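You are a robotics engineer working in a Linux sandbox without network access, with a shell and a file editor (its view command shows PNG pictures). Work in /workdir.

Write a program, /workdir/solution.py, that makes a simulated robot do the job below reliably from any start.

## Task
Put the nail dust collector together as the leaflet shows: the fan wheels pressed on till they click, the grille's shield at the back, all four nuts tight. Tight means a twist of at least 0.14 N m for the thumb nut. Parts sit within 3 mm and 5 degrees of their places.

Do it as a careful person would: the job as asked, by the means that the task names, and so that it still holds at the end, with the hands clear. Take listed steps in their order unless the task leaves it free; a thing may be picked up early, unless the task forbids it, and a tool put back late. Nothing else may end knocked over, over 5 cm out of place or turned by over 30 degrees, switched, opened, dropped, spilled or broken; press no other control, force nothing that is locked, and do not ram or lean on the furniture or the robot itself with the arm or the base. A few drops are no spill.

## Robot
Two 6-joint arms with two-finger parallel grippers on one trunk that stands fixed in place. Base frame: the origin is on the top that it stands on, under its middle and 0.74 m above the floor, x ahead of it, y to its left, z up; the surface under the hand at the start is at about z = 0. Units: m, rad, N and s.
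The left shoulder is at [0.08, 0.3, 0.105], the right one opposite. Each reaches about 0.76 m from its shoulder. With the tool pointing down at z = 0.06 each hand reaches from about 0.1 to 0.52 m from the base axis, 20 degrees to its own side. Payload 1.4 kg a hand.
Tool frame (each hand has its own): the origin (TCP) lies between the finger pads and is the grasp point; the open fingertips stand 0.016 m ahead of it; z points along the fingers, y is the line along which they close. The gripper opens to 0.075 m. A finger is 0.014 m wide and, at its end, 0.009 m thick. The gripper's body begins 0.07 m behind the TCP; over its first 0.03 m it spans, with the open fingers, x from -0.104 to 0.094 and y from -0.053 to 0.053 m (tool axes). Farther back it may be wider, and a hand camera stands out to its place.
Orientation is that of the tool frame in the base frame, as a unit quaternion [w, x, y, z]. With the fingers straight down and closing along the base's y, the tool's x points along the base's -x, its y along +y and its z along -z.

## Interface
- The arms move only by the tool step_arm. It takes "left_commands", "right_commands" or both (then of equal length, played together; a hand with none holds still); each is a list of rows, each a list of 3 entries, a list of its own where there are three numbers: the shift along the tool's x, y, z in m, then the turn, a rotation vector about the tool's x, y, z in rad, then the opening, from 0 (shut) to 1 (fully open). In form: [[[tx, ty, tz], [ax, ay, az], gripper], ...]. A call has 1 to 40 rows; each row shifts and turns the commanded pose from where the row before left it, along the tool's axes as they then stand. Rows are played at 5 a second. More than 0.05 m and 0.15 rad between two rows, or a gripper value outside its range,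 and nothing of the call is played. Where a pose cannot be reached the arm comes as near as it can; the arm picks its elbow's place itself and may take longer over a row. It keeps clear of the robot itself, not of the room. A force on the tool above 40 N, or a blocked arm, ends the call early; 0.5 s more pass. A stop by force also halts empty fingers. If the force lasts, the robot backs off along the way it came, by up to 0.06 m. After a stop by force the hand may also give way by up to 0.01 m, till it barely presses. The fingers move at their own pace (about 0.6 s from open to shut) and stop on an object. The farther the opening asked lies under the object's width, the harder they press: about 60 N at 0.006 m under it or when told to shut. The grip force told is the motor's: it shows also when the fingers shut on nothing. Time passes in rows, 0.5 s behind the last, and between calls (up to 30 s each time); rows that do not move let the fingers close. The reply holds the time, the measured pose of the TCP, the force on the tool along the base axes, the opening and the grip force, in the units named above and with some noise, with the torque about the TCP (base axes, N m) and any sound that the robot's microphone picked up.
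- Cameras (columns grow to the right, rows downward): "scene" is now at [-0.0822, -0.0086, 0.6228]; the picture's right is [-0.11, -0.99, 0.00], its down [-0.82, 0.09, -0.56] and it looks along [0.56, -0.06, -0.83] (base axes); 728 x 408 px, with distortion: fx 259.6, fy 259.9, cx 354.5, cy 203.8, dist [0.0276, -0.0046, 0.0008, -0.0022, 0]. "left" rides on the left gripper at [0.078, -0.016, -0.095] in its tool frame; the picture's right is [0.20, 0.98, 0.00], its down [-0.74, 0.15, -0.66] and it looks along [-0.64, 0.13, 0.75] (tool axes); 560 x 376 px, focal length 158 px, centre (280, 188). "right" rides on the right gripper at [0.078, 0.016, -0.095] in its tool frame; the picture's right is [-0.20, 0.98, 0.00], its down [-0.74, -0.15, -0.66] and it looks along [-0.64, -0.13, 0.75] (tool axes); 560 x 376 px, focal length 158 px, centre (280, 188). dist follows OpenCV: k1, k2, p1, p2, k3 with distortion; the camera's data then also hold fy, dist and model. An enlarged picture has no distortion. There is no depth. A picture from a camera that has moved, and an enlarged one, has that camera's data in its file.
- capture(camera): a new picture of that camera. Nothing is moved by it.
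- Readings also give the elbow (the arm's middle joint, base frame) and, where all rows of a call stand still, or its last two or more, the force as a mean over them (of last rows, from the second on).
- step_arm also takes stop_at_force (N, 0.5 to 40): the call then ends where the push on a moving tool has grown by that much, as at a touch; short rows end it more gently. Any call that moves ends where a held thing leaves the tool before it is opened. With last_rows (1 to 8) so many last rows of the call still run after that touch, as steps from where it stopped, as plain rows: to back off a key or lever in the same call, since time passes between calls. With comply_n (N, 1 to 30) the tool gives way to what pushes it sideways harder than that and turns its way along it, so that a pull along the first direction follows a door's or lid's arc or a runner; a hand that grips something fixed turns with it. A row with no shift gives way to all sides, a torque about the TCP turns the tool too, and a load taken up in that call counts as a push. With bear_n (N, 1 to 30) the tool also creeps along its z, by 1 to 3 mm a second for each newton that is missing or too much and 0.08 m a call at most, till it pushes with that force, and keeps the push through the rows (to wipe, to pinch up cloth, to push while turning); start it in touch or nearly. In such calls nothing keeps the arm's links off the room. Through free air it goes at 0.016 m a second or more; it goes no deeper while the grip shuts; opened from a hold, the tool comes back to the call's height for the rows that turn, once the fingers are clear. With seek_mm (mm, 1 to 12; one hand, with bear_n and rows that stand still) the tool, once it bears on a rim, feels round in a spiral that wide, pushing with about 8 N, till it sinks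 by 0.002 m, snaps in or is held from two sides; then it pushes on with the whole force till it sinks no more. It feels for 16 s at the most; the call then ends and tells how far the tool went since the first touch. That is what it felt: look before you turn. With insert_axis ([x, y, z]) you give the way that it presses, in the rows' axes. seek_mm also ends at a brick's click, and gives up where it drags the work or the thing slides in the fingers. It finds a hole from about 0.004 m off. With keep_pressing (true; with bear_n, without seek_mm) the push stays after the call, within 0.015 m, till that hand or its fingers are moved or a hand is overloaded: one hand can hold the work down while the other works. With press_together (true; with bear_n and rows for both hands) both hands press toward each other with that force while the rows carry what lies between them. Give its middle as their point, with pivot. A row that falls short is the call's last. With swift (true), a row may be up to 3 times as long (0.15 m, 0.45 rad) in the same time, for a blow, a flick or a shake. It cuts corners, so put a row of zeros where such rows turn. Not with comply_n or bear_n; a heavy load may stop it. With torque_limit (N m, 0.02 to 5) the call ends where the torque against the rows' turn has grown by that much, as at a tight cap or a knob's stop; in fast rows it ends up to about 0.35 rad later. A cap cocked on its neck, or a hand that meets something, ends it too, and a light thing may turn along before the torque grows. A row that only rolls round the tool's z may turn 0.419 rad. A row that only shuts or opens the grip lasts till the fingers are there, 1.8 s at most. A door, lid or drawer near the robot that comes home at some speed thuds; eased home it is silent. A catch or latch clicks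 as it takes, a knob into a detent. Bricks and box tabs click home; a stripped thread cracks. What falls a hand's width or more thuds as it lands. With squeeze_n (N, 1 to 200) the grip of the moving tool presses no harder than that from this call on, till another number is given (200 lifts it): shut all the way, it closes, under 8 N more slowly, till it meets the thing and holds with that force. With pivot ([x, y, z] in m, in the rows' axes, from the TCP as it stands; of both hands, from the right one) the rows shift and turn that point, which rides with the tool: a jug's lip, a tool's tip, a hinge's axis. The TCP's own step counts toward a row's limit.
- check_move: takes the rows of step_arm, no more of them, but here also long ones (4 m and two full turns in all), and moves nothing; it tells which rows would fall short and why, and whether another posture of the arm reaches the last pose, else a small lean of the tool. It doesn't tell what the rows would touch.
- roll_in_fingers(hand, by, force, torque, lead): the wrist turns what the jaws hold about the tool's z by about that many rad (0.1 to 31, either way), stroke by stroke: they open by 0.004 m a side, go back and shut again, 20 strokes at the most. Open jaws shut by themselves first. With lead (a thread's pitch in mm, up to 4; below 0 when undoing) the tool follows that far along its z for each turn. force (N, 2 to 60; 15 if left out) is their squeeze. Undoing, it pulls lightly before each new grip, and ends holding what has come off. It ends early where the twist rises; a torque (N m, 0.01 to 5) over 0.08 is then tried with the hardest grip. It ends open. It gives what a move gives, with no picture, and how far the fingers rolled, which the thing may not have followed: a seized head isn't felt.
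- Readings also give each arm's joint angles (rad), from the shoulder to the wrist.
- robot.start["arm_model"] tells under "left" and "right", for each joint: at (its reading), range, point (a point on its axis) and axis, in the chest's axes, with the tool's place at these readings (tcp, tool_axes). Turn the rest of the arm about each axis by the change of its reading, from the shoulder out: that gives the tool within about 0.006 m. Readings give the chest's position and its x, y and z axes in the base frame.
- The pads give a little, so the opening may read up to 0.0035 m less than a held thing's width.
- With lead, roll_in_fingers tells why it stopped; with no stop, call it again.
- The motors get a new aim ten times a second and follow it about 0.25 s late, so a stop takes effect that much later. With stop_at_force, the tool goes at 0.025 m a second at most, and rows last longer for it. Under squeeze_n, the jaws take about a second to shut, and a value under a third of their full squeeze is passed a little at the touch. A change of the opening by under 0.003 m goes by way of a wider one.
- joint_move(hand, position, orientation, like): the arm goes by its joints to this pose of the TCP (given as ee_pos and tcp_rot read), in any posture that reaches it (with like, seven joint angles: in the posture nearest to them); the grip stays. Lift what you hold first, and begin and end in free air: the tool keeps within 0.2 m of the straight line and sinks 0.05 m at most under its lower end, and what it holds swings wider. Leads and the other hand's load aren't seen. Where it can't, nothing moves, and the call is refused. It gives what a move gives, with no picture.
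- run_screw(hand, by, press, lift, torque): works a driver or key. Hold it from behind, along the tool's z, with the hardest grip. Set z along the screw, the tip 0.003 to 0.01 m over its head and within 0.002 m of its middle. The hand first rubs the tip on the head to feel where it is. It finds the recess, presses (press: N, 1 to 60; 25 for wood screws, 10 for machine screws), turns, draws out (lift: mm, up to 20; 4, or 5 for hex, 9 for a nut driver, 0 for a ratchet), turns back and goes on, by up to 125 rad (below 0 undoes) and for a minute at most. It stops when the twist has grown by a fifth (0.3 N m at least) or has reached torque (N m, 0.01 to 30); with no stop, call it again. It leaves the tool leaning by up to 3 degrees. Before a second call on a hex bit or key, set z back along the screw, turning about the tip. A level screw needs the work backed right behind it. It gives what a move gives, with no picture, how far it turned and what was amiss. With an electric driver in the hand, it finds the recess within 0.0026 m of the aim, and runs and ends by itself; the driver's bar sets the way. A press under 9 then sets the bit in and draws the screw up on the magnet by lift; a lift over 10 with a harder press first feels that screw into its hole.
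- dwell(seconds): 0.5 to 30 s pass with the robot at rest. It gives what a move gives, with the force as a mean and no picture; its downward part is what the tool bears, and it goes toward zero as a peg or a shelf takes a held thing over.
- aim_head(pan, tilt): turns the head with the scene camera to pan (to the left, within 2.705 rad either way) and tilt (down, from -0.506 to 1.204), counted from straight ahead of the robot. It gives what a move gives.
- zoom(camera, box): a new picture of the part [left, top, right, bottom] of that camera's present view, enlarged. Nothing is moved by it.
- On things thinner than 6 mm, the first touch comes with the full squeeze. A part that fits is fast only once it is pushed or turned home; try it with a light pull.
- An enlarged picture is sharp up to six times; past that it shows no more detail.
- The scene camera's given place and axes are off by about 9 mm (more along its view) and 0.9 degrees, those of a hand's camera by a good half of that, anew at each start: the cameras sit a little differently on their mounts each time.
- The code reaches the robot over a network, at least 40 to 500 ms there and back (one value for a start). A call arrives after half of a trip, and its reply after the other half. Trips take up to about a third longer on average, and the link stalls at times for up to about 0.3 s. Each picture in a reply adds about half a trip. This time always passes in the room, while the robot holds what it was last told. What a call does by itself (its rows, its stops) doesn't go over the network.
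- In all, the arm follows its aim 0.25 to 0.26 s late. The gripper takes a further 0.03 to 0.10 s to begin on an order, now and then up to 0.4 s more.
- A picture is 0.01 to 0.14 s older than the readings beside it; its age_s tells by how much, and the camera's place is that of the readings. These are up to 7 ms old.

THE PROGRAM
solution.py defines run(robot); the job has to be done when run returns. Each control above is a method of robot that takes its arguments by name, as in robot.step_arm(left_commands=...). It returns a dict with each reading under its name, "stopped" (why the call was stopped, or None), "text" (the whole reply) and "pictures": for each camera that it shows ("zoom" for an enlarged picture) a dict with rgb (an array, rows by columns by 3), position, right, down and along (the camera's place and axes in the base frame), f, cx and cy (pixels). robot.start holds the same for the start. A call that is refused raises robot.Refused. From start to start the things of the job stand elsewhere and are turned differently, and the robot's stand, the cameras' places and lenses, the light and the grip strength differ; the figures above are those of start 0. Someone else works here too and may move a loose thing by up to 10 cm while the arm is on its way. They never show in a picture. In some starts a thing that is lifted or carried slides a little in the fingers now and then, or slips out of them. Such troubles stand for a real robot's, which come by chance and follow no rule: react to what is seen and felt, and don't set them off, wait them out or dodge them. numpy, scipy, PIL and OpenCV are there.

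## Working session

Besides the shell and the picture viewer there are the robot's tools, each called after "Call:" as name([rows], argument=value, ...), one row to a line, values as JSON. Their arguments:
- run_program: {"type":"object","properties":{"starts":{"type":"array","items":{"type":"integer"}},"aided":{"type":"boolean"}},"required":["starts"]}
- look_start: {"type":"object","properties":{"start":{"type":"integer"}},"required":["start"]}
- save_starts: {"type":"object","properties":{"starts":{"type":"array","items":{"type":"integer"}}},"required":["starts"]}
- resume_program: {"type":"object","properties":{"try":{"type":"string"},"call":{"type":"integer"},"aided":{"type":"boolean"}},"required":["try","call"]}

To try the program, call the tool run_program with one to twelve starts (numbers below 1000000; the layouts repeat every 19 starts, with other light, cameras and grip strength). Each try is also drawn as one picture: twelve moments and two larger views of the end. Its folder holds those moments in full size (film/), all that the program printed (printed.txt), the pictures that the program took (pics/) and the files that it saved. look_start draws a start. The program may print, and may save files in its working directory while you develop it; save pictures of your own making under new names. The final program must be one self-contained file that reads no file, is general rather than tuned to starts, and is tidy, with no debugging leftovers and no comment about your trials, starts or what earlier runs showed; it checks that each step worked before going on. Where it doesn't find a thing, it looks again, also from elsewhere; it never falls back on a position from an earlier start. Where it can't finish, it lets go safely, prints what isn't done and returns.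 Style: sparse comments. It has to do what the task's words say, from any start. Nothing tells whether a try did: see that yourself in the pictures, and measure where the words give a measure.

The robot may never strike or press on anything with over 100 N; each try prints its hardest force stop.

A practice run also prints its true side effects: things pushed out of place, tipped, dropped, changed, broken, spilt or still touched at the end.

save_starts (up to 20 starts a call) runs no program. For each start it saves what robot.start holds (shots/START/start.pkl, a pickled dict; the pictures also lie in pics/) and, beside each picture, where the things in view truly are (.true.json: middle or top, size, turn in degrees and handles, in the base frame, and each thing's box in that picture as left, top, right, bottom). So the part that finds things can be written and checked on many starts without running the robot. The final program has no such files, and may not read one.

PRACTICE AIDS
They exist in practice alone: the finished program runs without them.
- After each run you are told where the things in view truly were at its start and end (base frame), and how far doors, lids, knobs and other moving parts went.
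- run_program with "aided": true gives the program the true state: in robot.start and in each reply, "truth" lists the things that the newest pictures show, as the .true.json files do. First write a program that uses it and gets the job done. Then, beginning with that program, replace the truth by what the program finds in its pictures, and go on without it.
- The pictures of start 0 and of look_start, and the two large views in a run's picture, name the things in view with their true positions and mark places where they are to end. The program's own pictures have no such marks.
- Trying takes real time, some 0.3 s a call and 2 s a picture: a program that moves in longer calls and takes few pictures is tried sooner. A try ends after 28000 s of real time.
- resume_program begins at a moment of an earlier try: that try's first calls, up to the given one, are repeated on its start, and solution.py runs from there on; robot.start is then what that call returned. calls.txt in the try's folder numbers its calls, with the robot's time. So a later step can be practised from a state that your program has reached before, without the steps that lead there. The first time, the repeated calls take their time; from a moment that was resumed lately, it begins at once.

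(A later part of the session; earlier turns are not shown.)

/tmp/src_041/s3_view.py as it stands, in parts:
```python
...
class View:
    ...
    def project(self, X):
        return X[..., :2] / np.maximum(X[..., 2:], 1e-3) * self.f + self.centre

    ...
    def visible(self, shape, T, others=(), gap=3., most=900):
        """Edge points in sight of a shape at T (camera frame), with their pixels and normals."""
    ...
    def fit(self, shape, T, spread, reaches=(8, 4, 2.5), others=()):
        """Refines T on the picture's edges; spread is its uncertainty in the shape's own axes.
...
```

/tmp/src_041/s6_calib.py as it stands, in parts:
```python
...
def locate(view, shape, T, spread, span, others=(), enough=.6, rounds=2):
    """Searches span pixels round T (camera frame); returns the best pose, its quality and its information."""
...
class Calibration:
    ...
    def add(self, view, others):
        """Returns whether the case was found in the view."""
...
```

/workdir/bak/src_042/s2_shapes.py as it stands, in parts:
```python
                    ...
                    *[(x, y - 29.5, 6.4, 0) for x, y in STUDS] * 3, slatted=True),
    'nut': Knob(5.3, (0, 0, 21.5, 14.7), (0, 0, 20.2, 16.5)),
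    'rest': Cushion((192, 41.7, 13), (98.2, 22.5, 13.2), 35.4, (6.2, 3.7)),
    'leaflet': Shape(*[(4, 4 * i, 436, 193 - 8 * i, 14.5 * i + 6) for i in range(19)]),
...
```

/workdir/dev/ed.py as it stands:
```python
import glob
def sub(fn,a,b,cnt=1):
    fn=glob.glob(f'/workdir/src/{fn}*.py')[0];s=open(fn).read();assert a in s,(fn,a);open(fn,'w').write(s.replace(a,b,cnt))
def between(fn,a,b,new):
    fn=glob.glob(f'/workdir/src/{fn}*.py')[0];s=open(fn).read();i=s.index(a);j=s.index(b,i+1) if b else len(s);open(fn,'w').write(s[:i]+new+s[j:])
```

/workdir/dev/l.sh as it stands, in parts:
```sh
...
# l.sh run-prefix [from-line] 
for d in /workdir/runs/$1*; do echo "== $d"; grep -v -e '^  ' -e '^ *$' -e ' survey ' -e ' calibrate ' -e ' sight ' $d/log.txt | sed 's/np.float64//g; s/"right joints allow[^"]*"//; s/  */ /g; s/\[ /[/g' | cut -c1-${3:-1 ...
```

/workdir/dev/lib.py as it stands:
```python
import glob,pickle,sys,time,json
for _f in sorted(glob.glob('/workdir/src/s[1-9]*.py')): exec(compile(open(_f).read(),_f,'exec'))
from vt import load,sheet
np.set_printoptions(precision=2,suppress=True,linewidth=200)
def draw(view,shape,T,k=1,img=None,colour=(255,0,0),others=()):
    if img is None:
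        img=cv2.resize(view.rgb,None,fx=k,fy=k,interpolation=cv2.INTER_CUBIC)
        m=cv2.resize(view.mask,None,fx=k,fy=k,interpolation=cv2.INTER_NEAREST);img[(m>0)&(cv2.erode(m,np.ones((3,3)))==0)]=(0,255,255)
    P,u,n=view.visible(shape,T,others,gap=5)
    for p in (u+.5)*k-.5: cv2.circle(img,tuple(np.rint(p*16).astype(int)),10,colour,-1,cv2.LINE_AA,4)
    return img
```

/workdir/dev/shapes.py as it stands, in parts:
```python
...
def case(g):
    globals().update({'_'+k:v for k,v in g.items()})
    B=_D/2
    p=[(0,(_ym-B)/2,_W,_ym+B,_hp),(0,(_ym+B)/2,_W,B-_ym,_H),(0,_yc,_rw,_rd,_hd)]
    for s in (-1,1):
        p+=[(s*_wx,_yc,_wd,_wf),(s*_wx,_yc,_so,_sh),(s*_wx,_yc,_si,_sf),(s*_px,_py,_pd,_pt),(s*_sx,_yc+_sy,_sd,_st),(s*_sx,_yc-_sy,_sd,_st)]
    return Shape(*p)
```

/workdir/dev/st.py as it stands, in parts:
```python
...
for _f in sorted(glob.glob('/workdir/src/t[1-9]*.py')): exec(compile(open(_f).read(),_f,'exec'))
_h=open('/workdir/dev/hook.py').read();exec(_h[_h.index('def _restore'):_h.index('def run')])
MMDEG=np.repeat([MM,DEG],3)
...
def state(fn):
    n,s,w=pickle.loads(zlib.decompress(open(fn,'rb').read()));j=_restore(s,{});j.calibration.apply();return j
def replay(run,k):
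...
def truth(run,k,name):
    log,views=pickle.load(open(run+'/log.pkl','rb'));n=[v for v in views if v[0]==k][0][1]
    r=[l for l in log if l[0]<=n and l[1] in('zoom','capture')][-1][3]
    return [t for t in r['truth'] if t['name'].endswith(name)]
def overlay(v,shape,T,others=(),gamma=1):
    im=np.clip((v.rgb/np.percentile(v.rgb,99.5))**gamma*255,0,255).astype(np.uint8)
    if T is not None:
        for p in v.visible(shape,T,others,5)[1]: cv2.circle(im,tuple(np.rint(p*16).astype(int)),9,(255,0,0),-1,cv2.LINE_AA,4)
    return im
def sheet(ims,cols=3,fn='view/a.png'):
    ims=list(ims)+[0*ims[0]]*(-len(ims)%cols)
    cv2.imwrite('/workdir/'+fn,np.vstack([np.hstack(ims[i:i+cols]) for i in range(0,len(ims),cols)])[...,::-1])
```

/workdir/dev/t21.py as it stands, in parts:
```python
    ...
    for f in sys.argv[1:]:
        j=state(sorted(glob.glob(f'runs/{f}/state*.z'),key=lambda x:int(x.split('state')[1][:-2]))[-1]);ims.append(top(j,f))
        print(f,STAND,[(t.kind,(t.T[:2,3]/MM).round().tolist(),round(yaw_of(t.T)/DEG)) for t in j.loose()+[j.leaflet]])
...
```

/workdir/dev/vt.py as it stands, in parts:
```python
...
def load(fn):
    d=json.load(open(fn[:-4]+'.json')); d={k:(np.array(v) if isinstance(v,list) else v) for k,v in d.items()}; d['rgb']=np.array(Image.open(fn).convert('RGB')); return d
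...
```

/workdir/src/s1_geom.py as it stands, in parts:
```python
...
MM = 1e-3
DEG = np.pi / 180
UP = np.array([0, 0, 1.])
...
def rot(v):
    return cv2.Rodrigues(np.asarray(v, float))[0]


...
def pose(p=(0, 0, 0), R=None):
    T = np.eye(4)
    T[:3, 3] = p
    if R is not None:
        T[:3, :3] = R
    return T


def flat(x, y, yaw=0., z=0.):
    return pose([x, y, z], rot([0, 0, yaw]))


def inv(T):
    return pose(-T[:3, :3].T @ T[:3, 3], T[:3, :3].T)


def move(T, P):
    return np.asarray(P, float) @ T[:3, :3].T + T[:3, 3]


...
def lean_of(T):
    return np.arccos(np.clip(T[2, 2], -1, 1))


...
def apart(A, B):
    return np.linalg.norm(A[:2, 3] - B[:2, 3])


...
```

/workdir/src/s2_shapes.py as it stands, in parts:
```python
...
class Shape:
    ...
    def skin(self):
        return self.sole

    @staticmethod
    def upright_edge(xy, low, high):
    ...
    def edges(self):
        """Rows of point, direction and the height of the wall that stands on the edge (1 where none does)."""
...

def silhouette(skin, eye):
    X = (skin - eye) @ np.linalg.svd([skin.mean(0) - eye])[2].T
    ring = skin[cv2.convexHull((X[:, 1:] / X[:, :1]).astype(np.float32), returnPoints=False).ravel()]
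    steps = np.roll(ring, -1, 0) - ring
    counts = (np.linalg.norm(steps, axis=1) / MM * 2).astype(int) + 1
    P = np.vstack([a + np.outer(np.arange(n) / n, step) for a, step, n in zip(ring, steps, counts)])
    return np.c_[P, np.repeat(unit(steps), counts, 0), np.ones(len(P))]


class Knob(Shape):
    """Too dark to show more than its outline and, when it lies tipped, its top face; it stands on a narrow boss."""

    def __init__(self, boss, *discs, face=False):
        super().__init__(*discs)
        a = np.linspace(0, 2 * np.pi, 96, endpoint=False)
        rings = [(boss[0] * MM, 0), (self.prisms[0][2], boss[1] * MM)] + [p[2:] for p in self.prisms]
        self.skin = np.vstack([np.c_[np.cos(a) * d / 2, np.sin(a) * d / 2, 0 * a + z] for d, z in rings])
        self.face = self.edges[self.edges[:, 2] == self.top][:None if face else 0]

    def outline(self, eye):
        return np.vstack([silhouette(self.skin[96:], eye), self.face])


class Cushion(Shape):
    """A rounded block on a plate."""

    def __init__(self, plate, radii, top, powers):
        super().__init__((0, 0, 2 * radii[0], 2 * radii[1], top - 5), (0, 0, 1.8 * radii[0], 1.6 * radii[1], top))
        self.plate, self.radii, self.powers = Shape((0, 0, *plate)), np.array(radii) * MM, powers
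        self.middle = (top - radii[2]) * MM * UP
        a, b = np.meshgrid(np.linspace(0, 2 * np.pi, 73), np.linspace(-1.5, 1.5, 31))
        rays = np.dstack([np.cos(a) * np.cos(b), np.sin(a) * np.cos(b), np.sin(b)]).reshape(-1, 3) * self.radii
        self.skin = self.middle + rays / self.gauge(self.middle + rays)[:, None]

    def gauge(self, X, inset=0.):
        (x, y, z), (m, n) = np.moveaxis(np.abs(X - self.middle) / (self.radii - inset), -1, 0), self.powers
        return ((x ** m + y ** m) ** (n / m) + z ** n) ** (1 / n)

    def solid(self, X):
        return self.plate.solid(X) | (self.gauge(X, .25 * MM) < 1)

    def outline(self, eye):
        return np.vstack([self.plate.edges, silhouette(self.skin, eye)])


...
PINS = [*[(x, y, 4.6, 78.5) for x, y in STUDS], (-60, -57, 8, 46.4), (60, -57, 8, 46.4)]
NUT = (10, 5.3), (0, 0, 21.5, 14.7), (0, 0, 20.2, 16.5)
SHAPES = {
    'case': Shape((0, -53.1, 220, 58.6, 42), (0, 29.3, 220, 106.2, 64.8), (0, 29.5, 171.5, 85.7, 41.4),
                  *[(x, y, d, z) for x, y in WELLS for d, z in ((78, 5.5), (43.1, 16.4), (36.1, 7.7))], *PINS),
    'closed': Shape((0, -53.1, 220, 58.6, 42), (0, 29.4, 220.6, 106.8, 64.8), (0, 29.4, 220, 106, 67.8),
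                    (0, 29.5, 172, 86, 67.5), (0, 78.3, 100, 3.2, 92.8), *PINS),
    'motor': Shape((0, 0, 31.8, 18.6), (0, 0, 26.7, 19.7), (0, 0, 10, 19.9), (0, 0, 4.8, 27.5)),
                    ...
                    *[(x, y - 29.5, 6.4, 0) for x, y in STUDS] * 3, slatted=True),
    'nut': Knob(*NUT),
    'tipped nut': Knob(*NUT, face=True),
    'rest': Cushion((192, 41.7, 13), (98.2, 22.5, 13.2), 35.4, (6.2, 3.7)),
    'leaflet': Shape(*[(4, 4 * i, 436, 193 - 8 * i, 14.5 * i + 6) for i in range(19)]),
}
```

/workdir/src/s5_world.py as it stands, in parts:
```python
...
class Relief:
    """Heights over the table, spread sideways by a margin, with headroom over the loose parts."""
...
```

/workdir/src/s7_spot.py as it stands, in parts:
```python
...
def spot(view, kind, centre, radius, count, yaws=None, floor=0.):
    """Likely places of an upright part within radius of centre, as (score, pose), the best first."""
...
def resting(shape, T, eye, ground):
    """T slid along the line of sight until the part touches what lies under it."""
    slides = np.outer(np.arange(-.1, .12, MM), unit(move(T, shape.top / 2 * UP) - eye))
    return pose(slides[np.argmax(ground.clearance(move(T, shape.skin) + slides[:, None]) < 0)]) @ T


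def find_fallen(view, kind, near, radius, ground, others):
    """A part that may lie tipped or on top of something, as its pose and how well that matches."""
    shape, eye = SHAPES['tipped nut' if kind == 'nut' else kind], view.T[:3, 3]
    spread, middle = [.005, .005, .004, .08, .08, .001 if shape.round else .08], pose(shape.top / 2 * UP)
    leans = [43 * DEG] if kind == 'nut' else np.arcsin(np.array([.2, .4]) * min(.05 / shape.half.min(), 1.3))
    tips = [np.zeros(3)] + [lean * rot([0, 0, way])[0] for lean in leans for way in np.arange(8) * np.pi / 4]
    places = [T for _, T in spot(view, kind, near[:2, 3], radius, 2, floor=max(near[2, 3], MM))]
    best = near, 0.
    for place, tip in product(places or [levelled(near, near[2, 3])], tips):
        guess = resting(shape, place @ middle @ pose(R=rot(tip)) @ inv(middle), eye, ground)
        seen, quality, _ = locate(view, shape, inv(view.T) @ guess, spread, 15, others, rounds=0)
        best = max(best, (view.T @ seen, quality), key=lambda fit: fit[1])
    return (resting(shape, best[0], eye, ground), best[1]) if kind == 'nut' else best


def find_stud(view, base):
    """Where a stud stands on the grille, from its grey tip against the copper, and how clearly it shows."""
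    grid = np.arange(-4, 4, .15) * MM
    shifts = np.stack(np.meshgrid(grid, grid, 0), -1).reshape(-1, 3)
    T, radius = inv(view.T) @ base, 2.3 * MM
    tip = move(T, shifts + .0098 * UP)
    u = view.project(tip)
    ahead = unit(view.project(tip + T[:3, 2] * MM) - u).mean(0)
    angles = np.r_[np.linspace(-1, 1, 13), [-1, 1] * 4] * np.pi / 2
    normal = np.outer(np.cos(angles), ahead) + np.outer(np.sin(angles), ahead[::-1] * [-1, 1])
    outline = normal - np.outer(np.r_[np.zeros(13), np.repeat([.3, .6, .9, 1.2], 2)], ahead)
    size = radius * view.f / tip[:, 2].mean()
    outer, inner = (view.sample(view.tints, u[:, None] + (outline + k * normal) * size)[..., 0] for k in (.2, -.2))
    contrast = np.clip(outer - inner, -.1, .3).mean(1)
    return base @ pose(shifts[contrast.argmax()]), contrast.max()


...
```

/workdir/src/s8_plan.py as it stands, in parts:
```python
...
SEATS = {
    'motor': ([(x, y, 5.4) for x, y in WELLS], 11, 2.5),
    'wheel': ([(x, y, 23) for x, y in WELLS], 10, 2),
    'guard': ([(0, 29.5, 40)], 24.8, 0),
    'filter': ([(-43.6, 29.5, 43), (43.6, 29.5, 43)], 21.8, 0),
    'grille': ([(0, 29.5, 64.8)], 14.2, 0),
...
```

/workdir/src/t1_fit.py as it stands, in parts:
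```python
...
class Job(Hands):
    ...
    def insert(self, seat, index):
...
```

View /workdir/runs/043_start73/film.png

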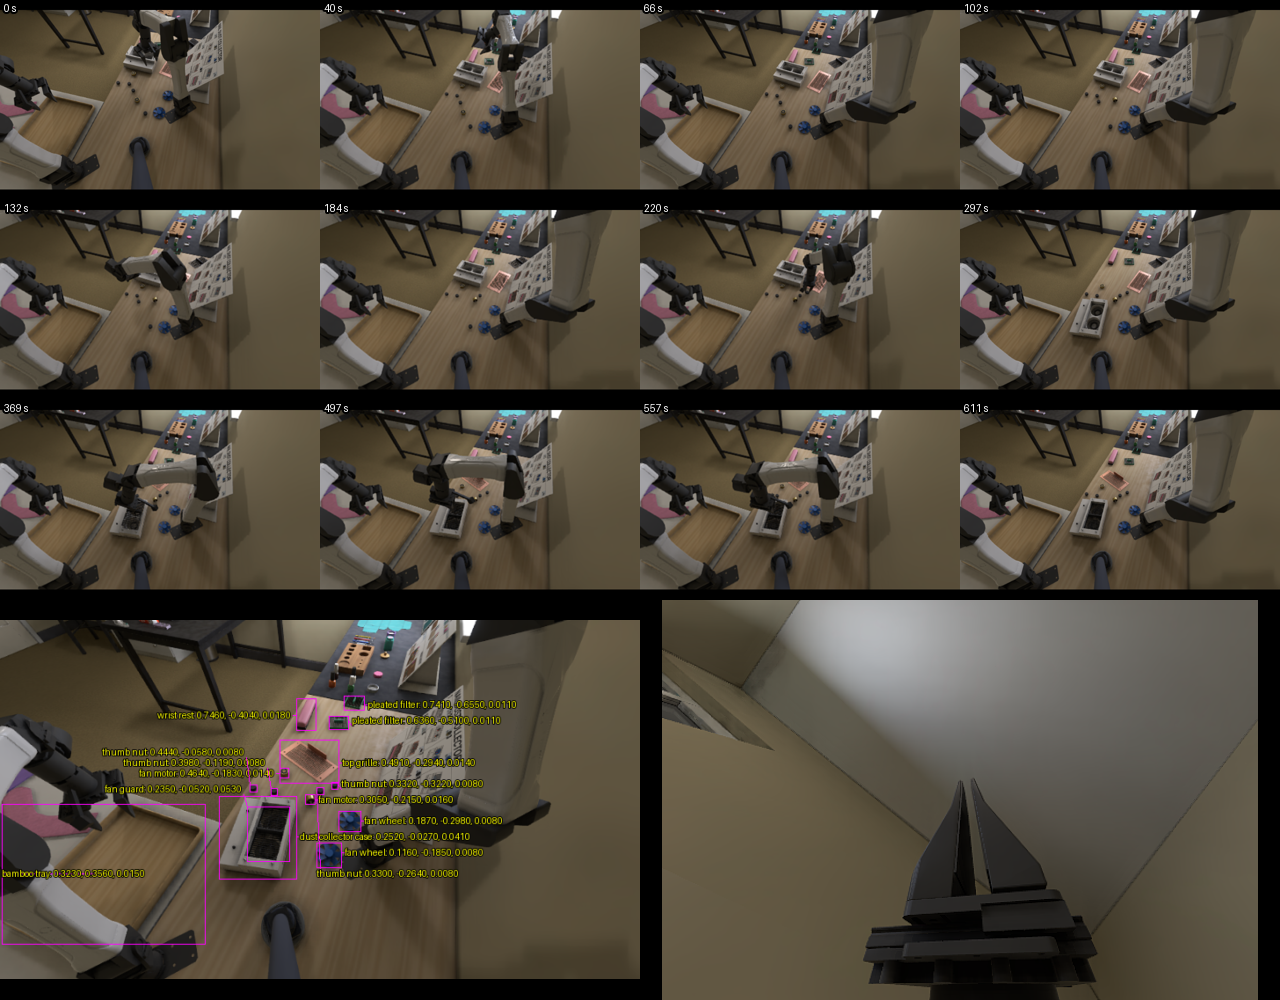

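```bash
cd /workdir; cat > dev/u15.py <<'EOF'
import pickle,sys,numpy as np
for a in sys.argv[1:]:
    run,kind,n0,n1=a.split(':');log,_=pickle.load(open(f'/workdir/runs/{run}/log.pkl','rb'));print('==',a);seen=set()
    for n,name,k,r in log:
        for t in r.get('truth',[]):
            key=(tuple(t['centre']),t['yaw'])
            if kind in t['name'] and key not in seen and n<=int(n1):
                seen.add(key)
                if n>=int(n0): print(n,name,t['centre'],t['yaw'],t.get('foot_top_z'),'hand',r.get('right_ee_pos'))
EOF
python3 dev/u15.py 043_start75:motor:65:90 043_start77:motor:45:70 042_start58:wheel:380:400 042_start69:rest:980:1000 040_start35:guard:405:440 040_start35:filter:405:440; for s in 76 79 80 82 74 75 78 83 85 88 77; do echo "== $s"; grep -e DROP -e fallen -e TROUBLE runs/043_start$s/log.txt | sed 's/  */ /g; s/\[ /[/g' | cut -c1-100 | head -14; done
```

```text
== 043_start75:motor:65:90
71 step_arm [0.343, -0.081, 0.014] -175.0 [0.0, 0.028] hand [0.3387, -0.0681, 0.0325]
72 step_arm [0.336, -0.09, 0.014] -177.0 [0.0, 0.028] hand [0.3362, -0.0708, 0.052]
== 043_start77:motor:45:70
53 step_arm [0.333, -0.06, 0.014] 15.0 [0.0, 0.028] hand [0.3338, -0.0604, 0.0252]
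54 step_arm [0.329, -0.063, 0.014] 19.0 [0.0, 0.028] hand [0.3293, -0.0638, 0.0473]
== 042_start58:wheel:380:400
381 step_arm [0.038, -0.065, 0.008] 133.0 [-0.001, 0.017] hand [0.0453, -0.0638, 0.0275]
382 step_arm [0.038, -0.061, 0.008] 136.0 [-0.001, 0.017] hand [0.0439, -0.0643, 0.0273]
383 step_arm [0.038, -0.068, 0.026] 136.0 [0.017, 0.035] hand [0.0434, -0.0712, 0.0463]
386 step_arm [0.027, -0.067, 0.008] 163.0 [0.0, 0.016] hand [0.0535, -0.0695, 0.0878]
== 042_start69:rest:980:1000
984 step_arm [0.509, -0.397, 0.042] 136.0 [0.024, 0.06] hand [0.4969, -0.3886, 0.0623]
987 step_arm [0.5, -0.241, 0.018] -162.0 [0.0, 0.035] hand [0.4749, -0.2298, 0.1028]
== 040_start35:guard:405:440
== 040_start35:filter:405:440
413 step_arm [0.459, -0.511, 0.025] -137.0 [0.015, 0.036] hand [0.4604, -0.5175, 0.0501]
414 zoom [0.459, -0.51, 0.025] -137.0 [0.015, 0.036] hand None
416 step_arm [0.484, -0.319, 0.011] -107.0 [0.0, 0.021] hand [0.4776, -0.3012, 0.1017]
438 step_arm [0.484, -0.319, 0.039] -107.0 [0.028, 0.05] hand [0.4832, -0.3205, 0.0572]
== 76
183 257s DROP grille [-114.1 70.4 106.8] [328.1 -255.5 106.8] 
186 260s TROUBLE dropped for a test 
203 296s fallen grille 0.29 [280.9 -256.4 65.6] 20 #22
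204 296s fallen grille 0.29 [280.9 -256.4 65.6] 20 #24
204 296s TROUBLE the grille is not where it was 
264 447s fallen grille 0.22 [231.9 -202.1 64.8] 5 #35
264 447s TROUBLE no grille is in sight 
323 562s fallen grille 0.14 [288. -200.8 76.8] 27 #46
323 562s TROUBLE no grille is in sight 
382 691s fallen grille 0.41 [309.5 -132.5 62.6] 1 #57
386 708s fallen grille 0.65 [297.4 -140.2 62.7] 2 #58
391 724s fallen grille 0.75 [296. -140.8 62.4] 2 #59
396 743s TROUBLE the fingers missed the grille 
413 775s fallen grille 0.19 [280.7 -179.7 85.7] 21 #61
== 79
199 340s DROP guard [-37.2 16.6 110.8] [243.9 -106.1 110.8] 
202 344s TROUBLE dropped for a test 
219 378s fallen guard 0.6 [233.7 -109. 67.2] 14 #24
224 386s fallen guard 0.52 [224. -122.1 83.4] 12 #25
229 393s fallen guard 0.49 [235. -111.8 76.1] 16 #26
234 399s fallen guard 0.4 [233.6 -126.1 81.9] 13 #27
239 405s fallen guard 0.53 [238.9 -109.4 62.1] 8 #28
239 405s TROUBLE the guard does not stay in place 
256 440s fallen guard 0.66 [277.7 -123.7 74.3] 19 #30
261 449s fallen guard 0.43 [254.1 -121.8 85. ] 26 #31
266 456s fallen guard 0.42 [230.8 -129.9 105.2] 32 #32
271 463s fallen guard 0.33 [236.6 -101.8 67.1] 2 #33
272 463s fallen guard 0.33 [236.6 -101.8 67.1] 2 #35
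272 463s TROUBLE the guard is not where it was 
== 80
190 279s fallen nut 0.01 [190.7 -40.8 -0.7] 2 #26
206 310s DROP nut [8.7 -13.4 104.2] [370.3 -144.4 104.2] 
209 314s TROUBLE dropped for a test 
226 338s fallen nut 0.74 [397.3 -123.4 42.2] 2 #31
231 342s fallen nut 0.39 [400.8 -116.1 45.2] 42 #32
236 347s fallen nut 0.24 [374.4 -139. 70.3] 40 #33
237 347s fallen nut 0.24 [374.4 -139. 70.3] 40 #35
237 347s TROUBLE the nut is not where it was 
294 423s DROP nut [-49.2 14.1 95.9] [383.3 -206.8 95.9] 
297 427s TROUBLE dropped for a test 
314 448s fallen nut 0.48 [390. -217. 70.9] 46 #45
319 452s fallen nut 0.27 [392. -224.2 67.5] 4 #46
320 452s fallen nut 0.27 [392. -224.2 67.5] 4 #48
320 452s TROUBLE the nut is not where it was 
== 82
143 218s DROP motor [-70.4 74.5 112.2] [283.5 -148. 112.2] 
146 221s TROUBLE dropped for a test 
163 245s fallen motor 0.26 [285.6 -148. 73.2] 29 #18
164 245s fallen motor 0.26 [285.6 -148. 73.2] 29 #20
164 245s TROUBLE the motor is not where it was 
469 664s TROUBLE the motor did not go in 
665 928s TROUBLE the motor did not go in 
== 74
154 224s DROP motor [-43.3 27. 86.6] [213.7 -50.3 86.6] 
157 228s TROUBLE dropped for a test 
174 257s fallen motor 0.41 [223.1 -48.3 15.3] 30 #18
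178 275s fallen motor 0.41 [211.3 -46.4 20.1] 7 #19
182 286s fallen motor 0.43 [222.7 -47.5 13.6] 34 #20
188 296s fallen motor 0.36 [191.8 -30.2 59.1] 14 #21
189 296s fallen motor 0.36 [191.8 -30.2 59.1] 14 #23
189 296s TROUBLE the motor is not where it was 
326 506s TROUBLE the motor did not go in 
375 580s TROUBLE the motor cannot be set down there 
438 667s fallen motor 0.24 [227. -82.7 64.5] 12 #85
438 667s TROUBLE no motor is in sight 
501 746s fallen motor 0.19 [236. -103. 62.1] 13 #96
501 746s TROUBLE no motor is in sight 
== 75
72 108s TROUBLE the motor slipped out 
301 425s DROP nut [57.9 84.3 126. ] [160.7 -61.6 126. ] 
304 428s TROUBLE dropped for a test 
366 503s DROP nut [-107.9 56.2 98.7] [312. -134.9 98.7] 
369 506s TROUBLE dropped for a test 
386 529s fallen nut 0.37 [314.7 -219.1 3.1] 42 #45
391 536s TROUBLE the fingers missed the nut 
408 560s fallen nut 0.31 [336.9 -226.3 3.5] 44 #49
413 567s TROUBLE the fingers missed the nut 
430 591s fallen nut 0.33 [322.7 -215.2 3.2] 45 #53
435 598s TROUBLE the fingers missed the nut 
530 776s TROUBLE the nut did not go in 
547 800s fallen nut 0.41 [334. -204.5 2.8] 39 #64
552 807s TROUBLE the fingers missed the nut 
== 78
186 331s DROP nut [124.6 98.7 84.1] [256.7 -98.4 84.1] 
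189 335s TROUBLE dropped for a test 
240 430s fallen nut 0.2 [260. -100.7 3. ] 43 #35
241 430s fallen nut 0.2 [260. -100.7 3. ] 43 #37
241 430s TROUBLE the nut is not where it was 
266 479s DROP nut [23.6 17.7 92.5] [367.1 -165.1 92.5] 
269 483s TROUBLE dropped for a test 
286 510s fallen nut 0.51 [370.9 -164.2 67.5] 1 #42
291 517s fallen nut 0.51 [368.7 -165.9 67.4] 3 #43
347 612s DROP nut [100.8 -8.6 95.5] [366.7 -84. 95.5] 
350 616s TROUBLE dropped for a test 
367 643s fallen nut 0.26 [359.3 -88. 71.1] 42 #52
368 643s fallen nut 0.26 [359.3 -88. 71.1] 42 #54
368 643s TROUBLE the nut is not where it was 
== 83
153 226s DROP grille [-0.6 32. 99.1] [297.2 -144.9 99.1] 
156 229s TROUBLE dropped for a test 
169 239s TROUBLE the case is not in sight 
182 258s TROUBLE the case is not in sight 
195 278s TROUBLE the case is not in sight 
208 297s TROUBLE the case is not in sight 
221 314s TROUBLE the case is not in sight 
== 85
158 216s DROP motor [77.5 20.3 95.4] [310.5 -68.7 95.4] 
161 220s TROUBLE dropped for a test 
178 244s fallen motor 0.24 [234.9 -28.1 20. ] 32 #19
179 244s fallen motor 0.24 [234.9 -28.1 20. ] 32 #21
179 244s TROUBLE the motor is not where it was 
302 389s fallen motor 0.17 [360.7 -139. 43. ] 32 #43
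302 389s TROUBLE no motor is in sight 
361 455s fallen motor 0.19 [359.3 -118.3 62.9] 13 #54
361 455s TROUBLE no motor is in sight 
420 519s fallen motor 0.22 [363.5 -128. 49.9] 32 #65
420 519s TROUBLE no motor is in sight 
479 582s fallen motor 0.21 [372.4 -136.8 60. ] 12 #76
479 582s TROUBLE no motor is in sight 
538 648s fallen motor 0.18 [372.9 -134.4 57.5] 29 #87
== 88
182 308s DROP nut [-100.6 -6.3 132. ] [349.6 -66.9 132. ] 
185 311s TROUBLE dropped for a test 
202 338s fallen nut 0.61 [371.4 -82.6 -0.6] 1 #34
257 433s DROP nut [-125.6 71.6 91.8] [325.1 -145.4 91.8] 
260 437s TROUBLE dropped for a test 
277 463s fallen nut 0.23 [308.5 -124.9 74.9] 42 #45
278 463s fallen nut 0.23 [308.5 -124.9 74.9] 42 #47
278 463s TROUBLE the nut is not where it was 
295 490s fallen nut 0.36 [343.4 -63.4 84.4] 4 #50
302 501s TROUBLE the fingers do not get round the nut 
364 604s TROUBLE the nut is out of reach 
381 634s fallen nut 0.54 [344.6 -63.9 84.2] 2 #63
385 639s fallen nut 0.66 [371.6 -82.1 -0.8] 0 #64
390 647s fallen nut 0.42 [344.6 -63.1 84.3] 5 #67
== 77
54 94s TROUBLE the motor slipped out 
132 216s fallen nut 0.61 [389.3 -93.8 -0.5] 2 #16
206 359s DROP guard [-21. 18.9 100. ] [322.2 -113.4 100. ] 
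209 363s TROUBLE dropped for a test 
226 393s fallen guard 0.78 [322.5 -114. 73.1] 5 #26
231 399s fallen guard 0.75 [323.3 -114.6 70.4] 3 #27
302 503s DROP filter [-69.7 19.3 106.8] [359. -144.2 106.8] 
305 507s TROUBLE dropped for a test 
322 537s fallen filter 0.64 [348.7 -147.3 68. ] 5 #43
327 545s fallen filter 0.67 [348.9 -148.9 65.1] 2 #44
403 658s DROP filter [-39.3 13.9 100.1] [338.6 -121.4 100.1] 
406 662s TROUBLE dropped for a test 
423 690s fallen filter 0.66 [340.5 -123.1 63.5] 11 #62
428 696s fallen filter 0.8 [340.6 -123.1 63.6] 0 #63
```

```bash
cd /workdir; cat > dev/u16.py <<'EOF'
import os,sys,re; os.chdir('/workdir'); sys.path.insert(0,'dev')
from st import *
ims=[]
for a in sys.argv[1:]:
    s,k,kind=a.split(':');run=glob.glob(f'keep/04[3-9]_start{s}')[-1];k=int(k)
    v,seen,r=replay(run,k)
    tr=min(truth(run,k,kind),key=lambda t:np.linalg.norm(t['centre']-(v.T@seen)[:3,3]))
    X=move(inv(v.T),tr['centre']);c=v.project(X);h=max(.028,SHAPES[kind].half.max()*1.5)*v.f/X[2]
    k2=200/h;im=cv2.warpAffine(v.rgb,np.array([[k2,0,200-c[0]*k2],[0,k2,200-c[1]*k2]]),(400,400),flags=cv2.INTER_CUBIC).astype(float)
    ims.append((255*(im/255)**.6).astype(np.uint8));cv2.putText(ims[-1],a,(4,16),0,.6,(255,255,0),1)
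    print(a,round(v.f),round(X[2],3),tr['centre'],tr['foot_top_z'])
sheet(ims,4)
EOF
python3 dev/u16.py 75:45:nut 75:49:nut 75:53:nut 75:64:nut 80:31:nut 80:32:nut 80:45:nut 80:46:nut 74:18:motor 74:19:motor 82:18:motor 88:45:nut
```

```text
75:45:nut 712 0.169 [0.322, -0.223, 0.011] [-0.004, 0.026]
75:49:nut 712 0.171 [0.331, -0.219, 0.011] [-0.003, 0.025]
75:53:nut 713 0.17 [0.332, -0.217, 0.011] [-0.002, 0.024]
75:64:nut 712 0.171 [0.334, -0.213, 0.011] [-0.003, 0.024]
80:31:nut 318 0.175 [0.398, -0.123, 0.053] [0.045, 0.062]
80:32:nut 713 0.158 [0.398, -0.123, 0.053] [0.045, 0.062]
80:45:nut 420 0.172 [0.383, -0.206, 0.078] [0.07, 0.087]
80:46:nut 712 0.13 [0.383, -0.206, 0.078] [0.07, 0.087]
74:18:motor 374 0.18 [0.221, -0.046, 0.019] [-0.003, 0.041]
74:19:motor 713 0.187 [0.221, -0.046, 0.019] [-0.003, 0.041]
82:18:motor 301 0.184 [0.289, -0.09, 0.023] [0.005, 0.041]
88:45:nut 713 0.119 [0.347, -0.065, 0.083] [0.075, 0.091]
```

View /workdir/view/a.png

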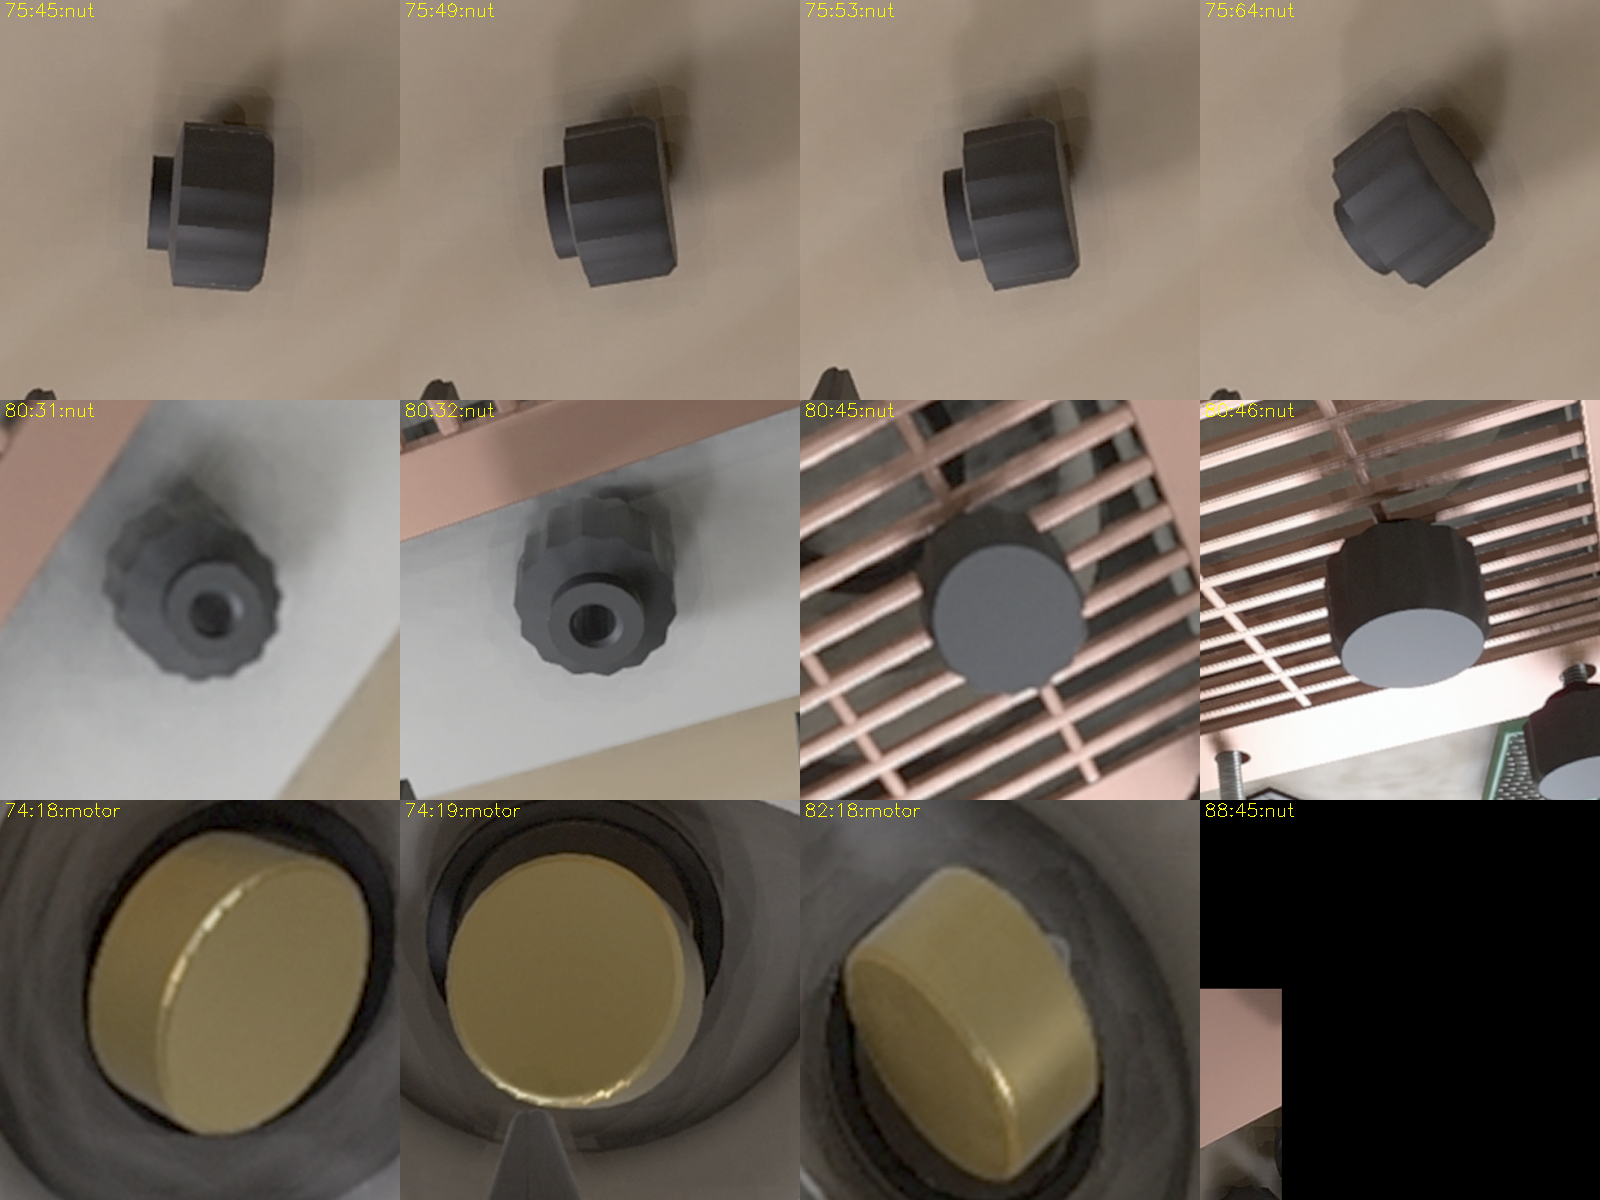

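```bash
cd /workdir; cp -r src bak/src_043; cat > /tmp/p.py <<'EOF'
import sys; sys.path.insert(0,'/workdir/dev')
from ed import *
between('s2','class Knob','class Cushion','''class Knob(Shape):
    """Too dark to show more than its outline, which begins at the height of its underside."""

    def __init__(self, underside, *discs):
        super().__init__(*discs)
        self.rings = np.array([ring(self.prisms[0][2], underside * MM)] + [ring(*p[2:]) for p in self.prisms])

    def outline(self, eye):
        return silhouette(np.vstack(self.rings)[:, :3], eye)


class FallenKnob(Knob):
    """Tipped over, it also shows its faces and the boss that it stood on."""
    BOSS, UNDERSIDE, BORE = 12 * MM, 4.6 * MM, 5 * MM

    def __init__(self, *discs):
        super().__init__(self.UNDERSIDE / MM, *discs)
        self.boss = np.vstack([ring(self.BOSS, 0), ring(self.BOSS, self.UNDERSIDE)])[:, :3]
        self.skin = np.vstack([self.boss, *self.rings[..., :3]])

    def outline(self, eye):
        faces = [ring(self.BOSS, 0), ring(self.BORE, 0)] * int(eye[2] < 0) + [self.rings[-1]] * int(eye[2] > self.top)
        return np.vstack([super().outline(eye), silhouette(self.boss, eye), *faces, *self.rings[:int(eye[2] < 0)]])

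    def solid(self, X):
        within = (X[..., 2] > self.UNDERSIDE + .4 * MM) | (np.hypot(X[..., 0], X[..., 1]) < self.BOSS / 2 - .4 * MM)
        return super().solid(X) & within


''')
sub('s2','def silhouette(skin, eye):','''def ring(diameter, z):
    a = np.linspace(0, 2 * np.pi, 96, endpoint=False)
    return np.c_[np.cos(a) * diameter / 2, np.sin(a) * diameter / 2, 0 * a + z, -np.sin(a), np.cos(a), 0 * a, 0 * a + 1]


def silhouette(skin, eye):''')
sub('s2','''    ring = skin[cv2.convexHull((X[:, 1:] / X[:, :1]).astype(np.float32), returnPoints=False).ravel()]
    steps = np.roll(ring, -1, 0) - ring
''','''    hull = skin[cv2.convexHull((X[:, 1:] / X[:, :1]).astype(np.float32), returnPoints=False).ravel()]
    steps = np.roll(hull, -1, 0) - hull
''')
sub('s2','in zip(ring, steps, counts)','in zip(hull, steps, counts)')
sub('s2',"NUT = (10, 5.3), (0, 0, 21.5, 14.7), (0, 0, 20.2, 16.5)\n","")
sub('s2',"""    'nut': Knob(*NUT),
    'tipped nut': Knob(*NUT, face=True),
""","""    'nut': Knob(5.3, (0, 0, 21.5, 14.7), (0, 0, 20.2, 16.5)),
""")
sub('s2',"""for i in range(19)]),
}
""","""for i in range(19)]),
}
FALLEN = dict(SHAPES, nut=FallenKnob((0, 0, 21.5, 15.3), (0, 0, 19.6, 16.5)))
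# The parts that may come to rest any way up.
TUMBLERS = 'motor', 'nut'
""")
sub('s2','''        return self.sole

''','''        return np.vstack([self.sole, self.edges[::5, :3]])

''')
between('s7','def find_fallen(','def find_stud(','''def tumbles(kind):
    """The ways in which a fallen part may be turned about its middle."""
    shape = SHAPES[kind]
    leans = np.arange(9) * np.pi / 8 if kind in TUMBLERS else np.arange(4) * min(.011 / shape.half.min(), .25)
    middle = pose(shape.top / 2 * UP)
    for lean in leans:
        count = max(int(14 * np.sin(lean)), 8) if 0 < lean < 3 else 1
        for way in np.arange(count) * 2 * np.pi / count:
            yield middle @ pose(R=rot(lean * rot([0, 0, way])[0])) @ inv(middle)


def find_fallen(sights, kind, near, ground, seats):
    """How a fallen part lies and how well that matches, from views paired with what may hide it in them."""
    shape = FALLEN[kind]

    def match(view, others, T, slack):
        spread = np.array([.004, .004, .004, .12, .12, .001 if shape.round else .08]) * slack
        seen, quality, _ = locate(view, shape, inv(view.T) @ T, spread, 15, others, rounds=0)
        # The longer the edges that a pose explains, the likelier it is.
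        return len(view.visible(shape, seen, others)[0]) * seen[2, 3] / view.f * (quality - .25), quality, view.T @ seen

    guesses = [seat for seat in seats if apart(seat, near) < .05]
    for view, others in sights:
        _, place = max(spot(view, kind, near[:2, 3], .045, 1, floor=max(near[2, 3], MM)), default=(0, near))
        fits = [match(view, others, resting(shape, place @ tumble, view.T[:3, 3], ground), 1) for tumble in tumbles(kind)]
        guesses += [T for _, _, T in sorted(fits, key=lambda fit: -fit[0])[:6]]
    best = -np.inf, 0, near
    for T in guesses:
        fits = [(0, 0, T)]
        for slack, (view, others) in product((.7, .25), sights):
            fits.append(match(view, others, fits[-1][2], slack))
        score, quality = np.mean([fit[:2] for fit in fits[-len(sights):]], 0)
        best = max(best, (score, quality, fits[-1][2]), key=lambda fit: fit[0])
    return best[2], best[1]


''')
EOF
python3 /tmp/p.py; cat > dev/u17.py <<'EOF'
import os,sys,re; os.chdir('/workdir'); sys.path.insert(0,'dev')
from st import *
ims=[]
for a in sys.argv[1:]:
    s,ks,kind=a.split(':');run=glob.glob(f'keep/04[2-9]_start{s}')[-1];ks=[int(k) for k in ks.split(',')]
    log,views=pickle.load(open(run+'/log.pkl','rb'));n=[v for v in views if v[0]==ks[0]][0][1]
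    j=state(max([f for f in glob.glob(run+'/state*.z') if int(f.split('state')[-1][:-2])<=n] or glob.glob(run+'/state*.z')[:1],key=lambda f:int(f.split('state')[-1][:-2])))
    things=[t for t in j.things if t.seat is not None or t is j.case];sights=[]
    for k in ks:
        v,seen,r=replay(run,k);sights.append((v,[(t.shape,inv(v.T)@t.T) for t in things]))
    tr=min(truth(run,ks[-1],kind),key=lambda t:np.linalg.norm(t['centre']-(v.T@seen)[:3,3]))
    near=flat(tr['centre'][0]+.006,tr['centre'][1]-.008,0,max(tr['centre'][2]-.012,0));t0=time.time()
    seats=[j.case.T@pose(np.array(p)*MM) for p in SEATS[kind][0]]
    T,q=find_fallen(sights,kind,near,Relief(things),seats)
    print(a,round(q,2),tr['centre'],tr['foot_top_z'],move(T,[0,0,SHAPES[kind].top/2])*1000,'lean',round(lean_of(T)/DEG),round(time.time()-t0,1),flush=True)
    for v,_ in sights:
        X=move(inv(v.T)@T,[0,0,.008]);c=v.project(X);h=max(.025,SHAPES[kind].half.max()*1.5)*v.f/X[2];k2=140/h
        im=overlay(v,FALLEN[kind],inv(v.T)@T,gamma=.6)
        ims.append(cv2.warpAffine(im,np.array([[k2,0,140-c[0]*k2],[0,k2,140-c[1]*k2]]),(280,280),flags=cv2.INTER_CUBIC));cv2.putText(ims[-1],a,(4,16),0,.5,(255,255,0),1)
sheet(ims,6)
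EOF
python3 dev/u17.py 75:45:nut 75:64:nut 80:31,32:nut 80:45,46:nut 74:18,19:motor 82:18:motor 62:99:nut 62:110,112:nut 78:42,43:nut 73:28,29:guard 79:24,25:guard
```

```text
75:45:nut 0.42 [0.322, -0.223, 0.011] [-0.004, 0.026] [ 319.24 -219.12   13.39] lean 111 8.3
75:64:nut 0.62 [0.334, -0.213, 0.011] [-0.003, 0.024] [ 334.72 -212.18   10.66] lean 89 8.0
80:31,32:nut 0.52 [0.398, -0.123, 0.053] [0.045, 0.062] [ 396.16 -124.27   55.1 ] lean 177 20.2
80:45,46:nut 0.79 [0.383, -0.206, 0.078] [0.07, 0.087] [ 427.94 -231.48   82.65] lean 0 23.5
74:18,19:motor 0.83 [0.221, -0.046, 0.019] [-0.003, 0.041] [219.37 -47.65  18.36] lean 145 17.2
82:18:motor 0.57 [0.289, -0.09, 0.023] [0.005, 0.041] [288.36 -98.79  21.69] lean 137 6.5
62:99:nut 0.75 [0.414, -0.172, 0.01] [-0.005, 0.026] [ 412.34 -173.36   12.8 ] lean 39 10.6
62:110,112:nut 0.59 [0.273, -0.116, 0.078] [0.07, 0.087] [ 272.24 -120.43   81.09] lean 0 25.2
78:42,43:nut 0.49 [0.368, -0.164, 0.078] [0.07, 0.087] [ 368.35 -166.26   78.2 ] lean 3 22.2
73:28,29:guard 0.74 [0.235, -0.052, 0.053] [0.042, 0.064] [236.27 -52.94  78.51] lean 0 8.6
79:24,25:guard 0.61 [0.23, -0.11, 0.078] [0.04, 0.115] [ 233.37 -110.12   76.21] lean 13 11.0
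```

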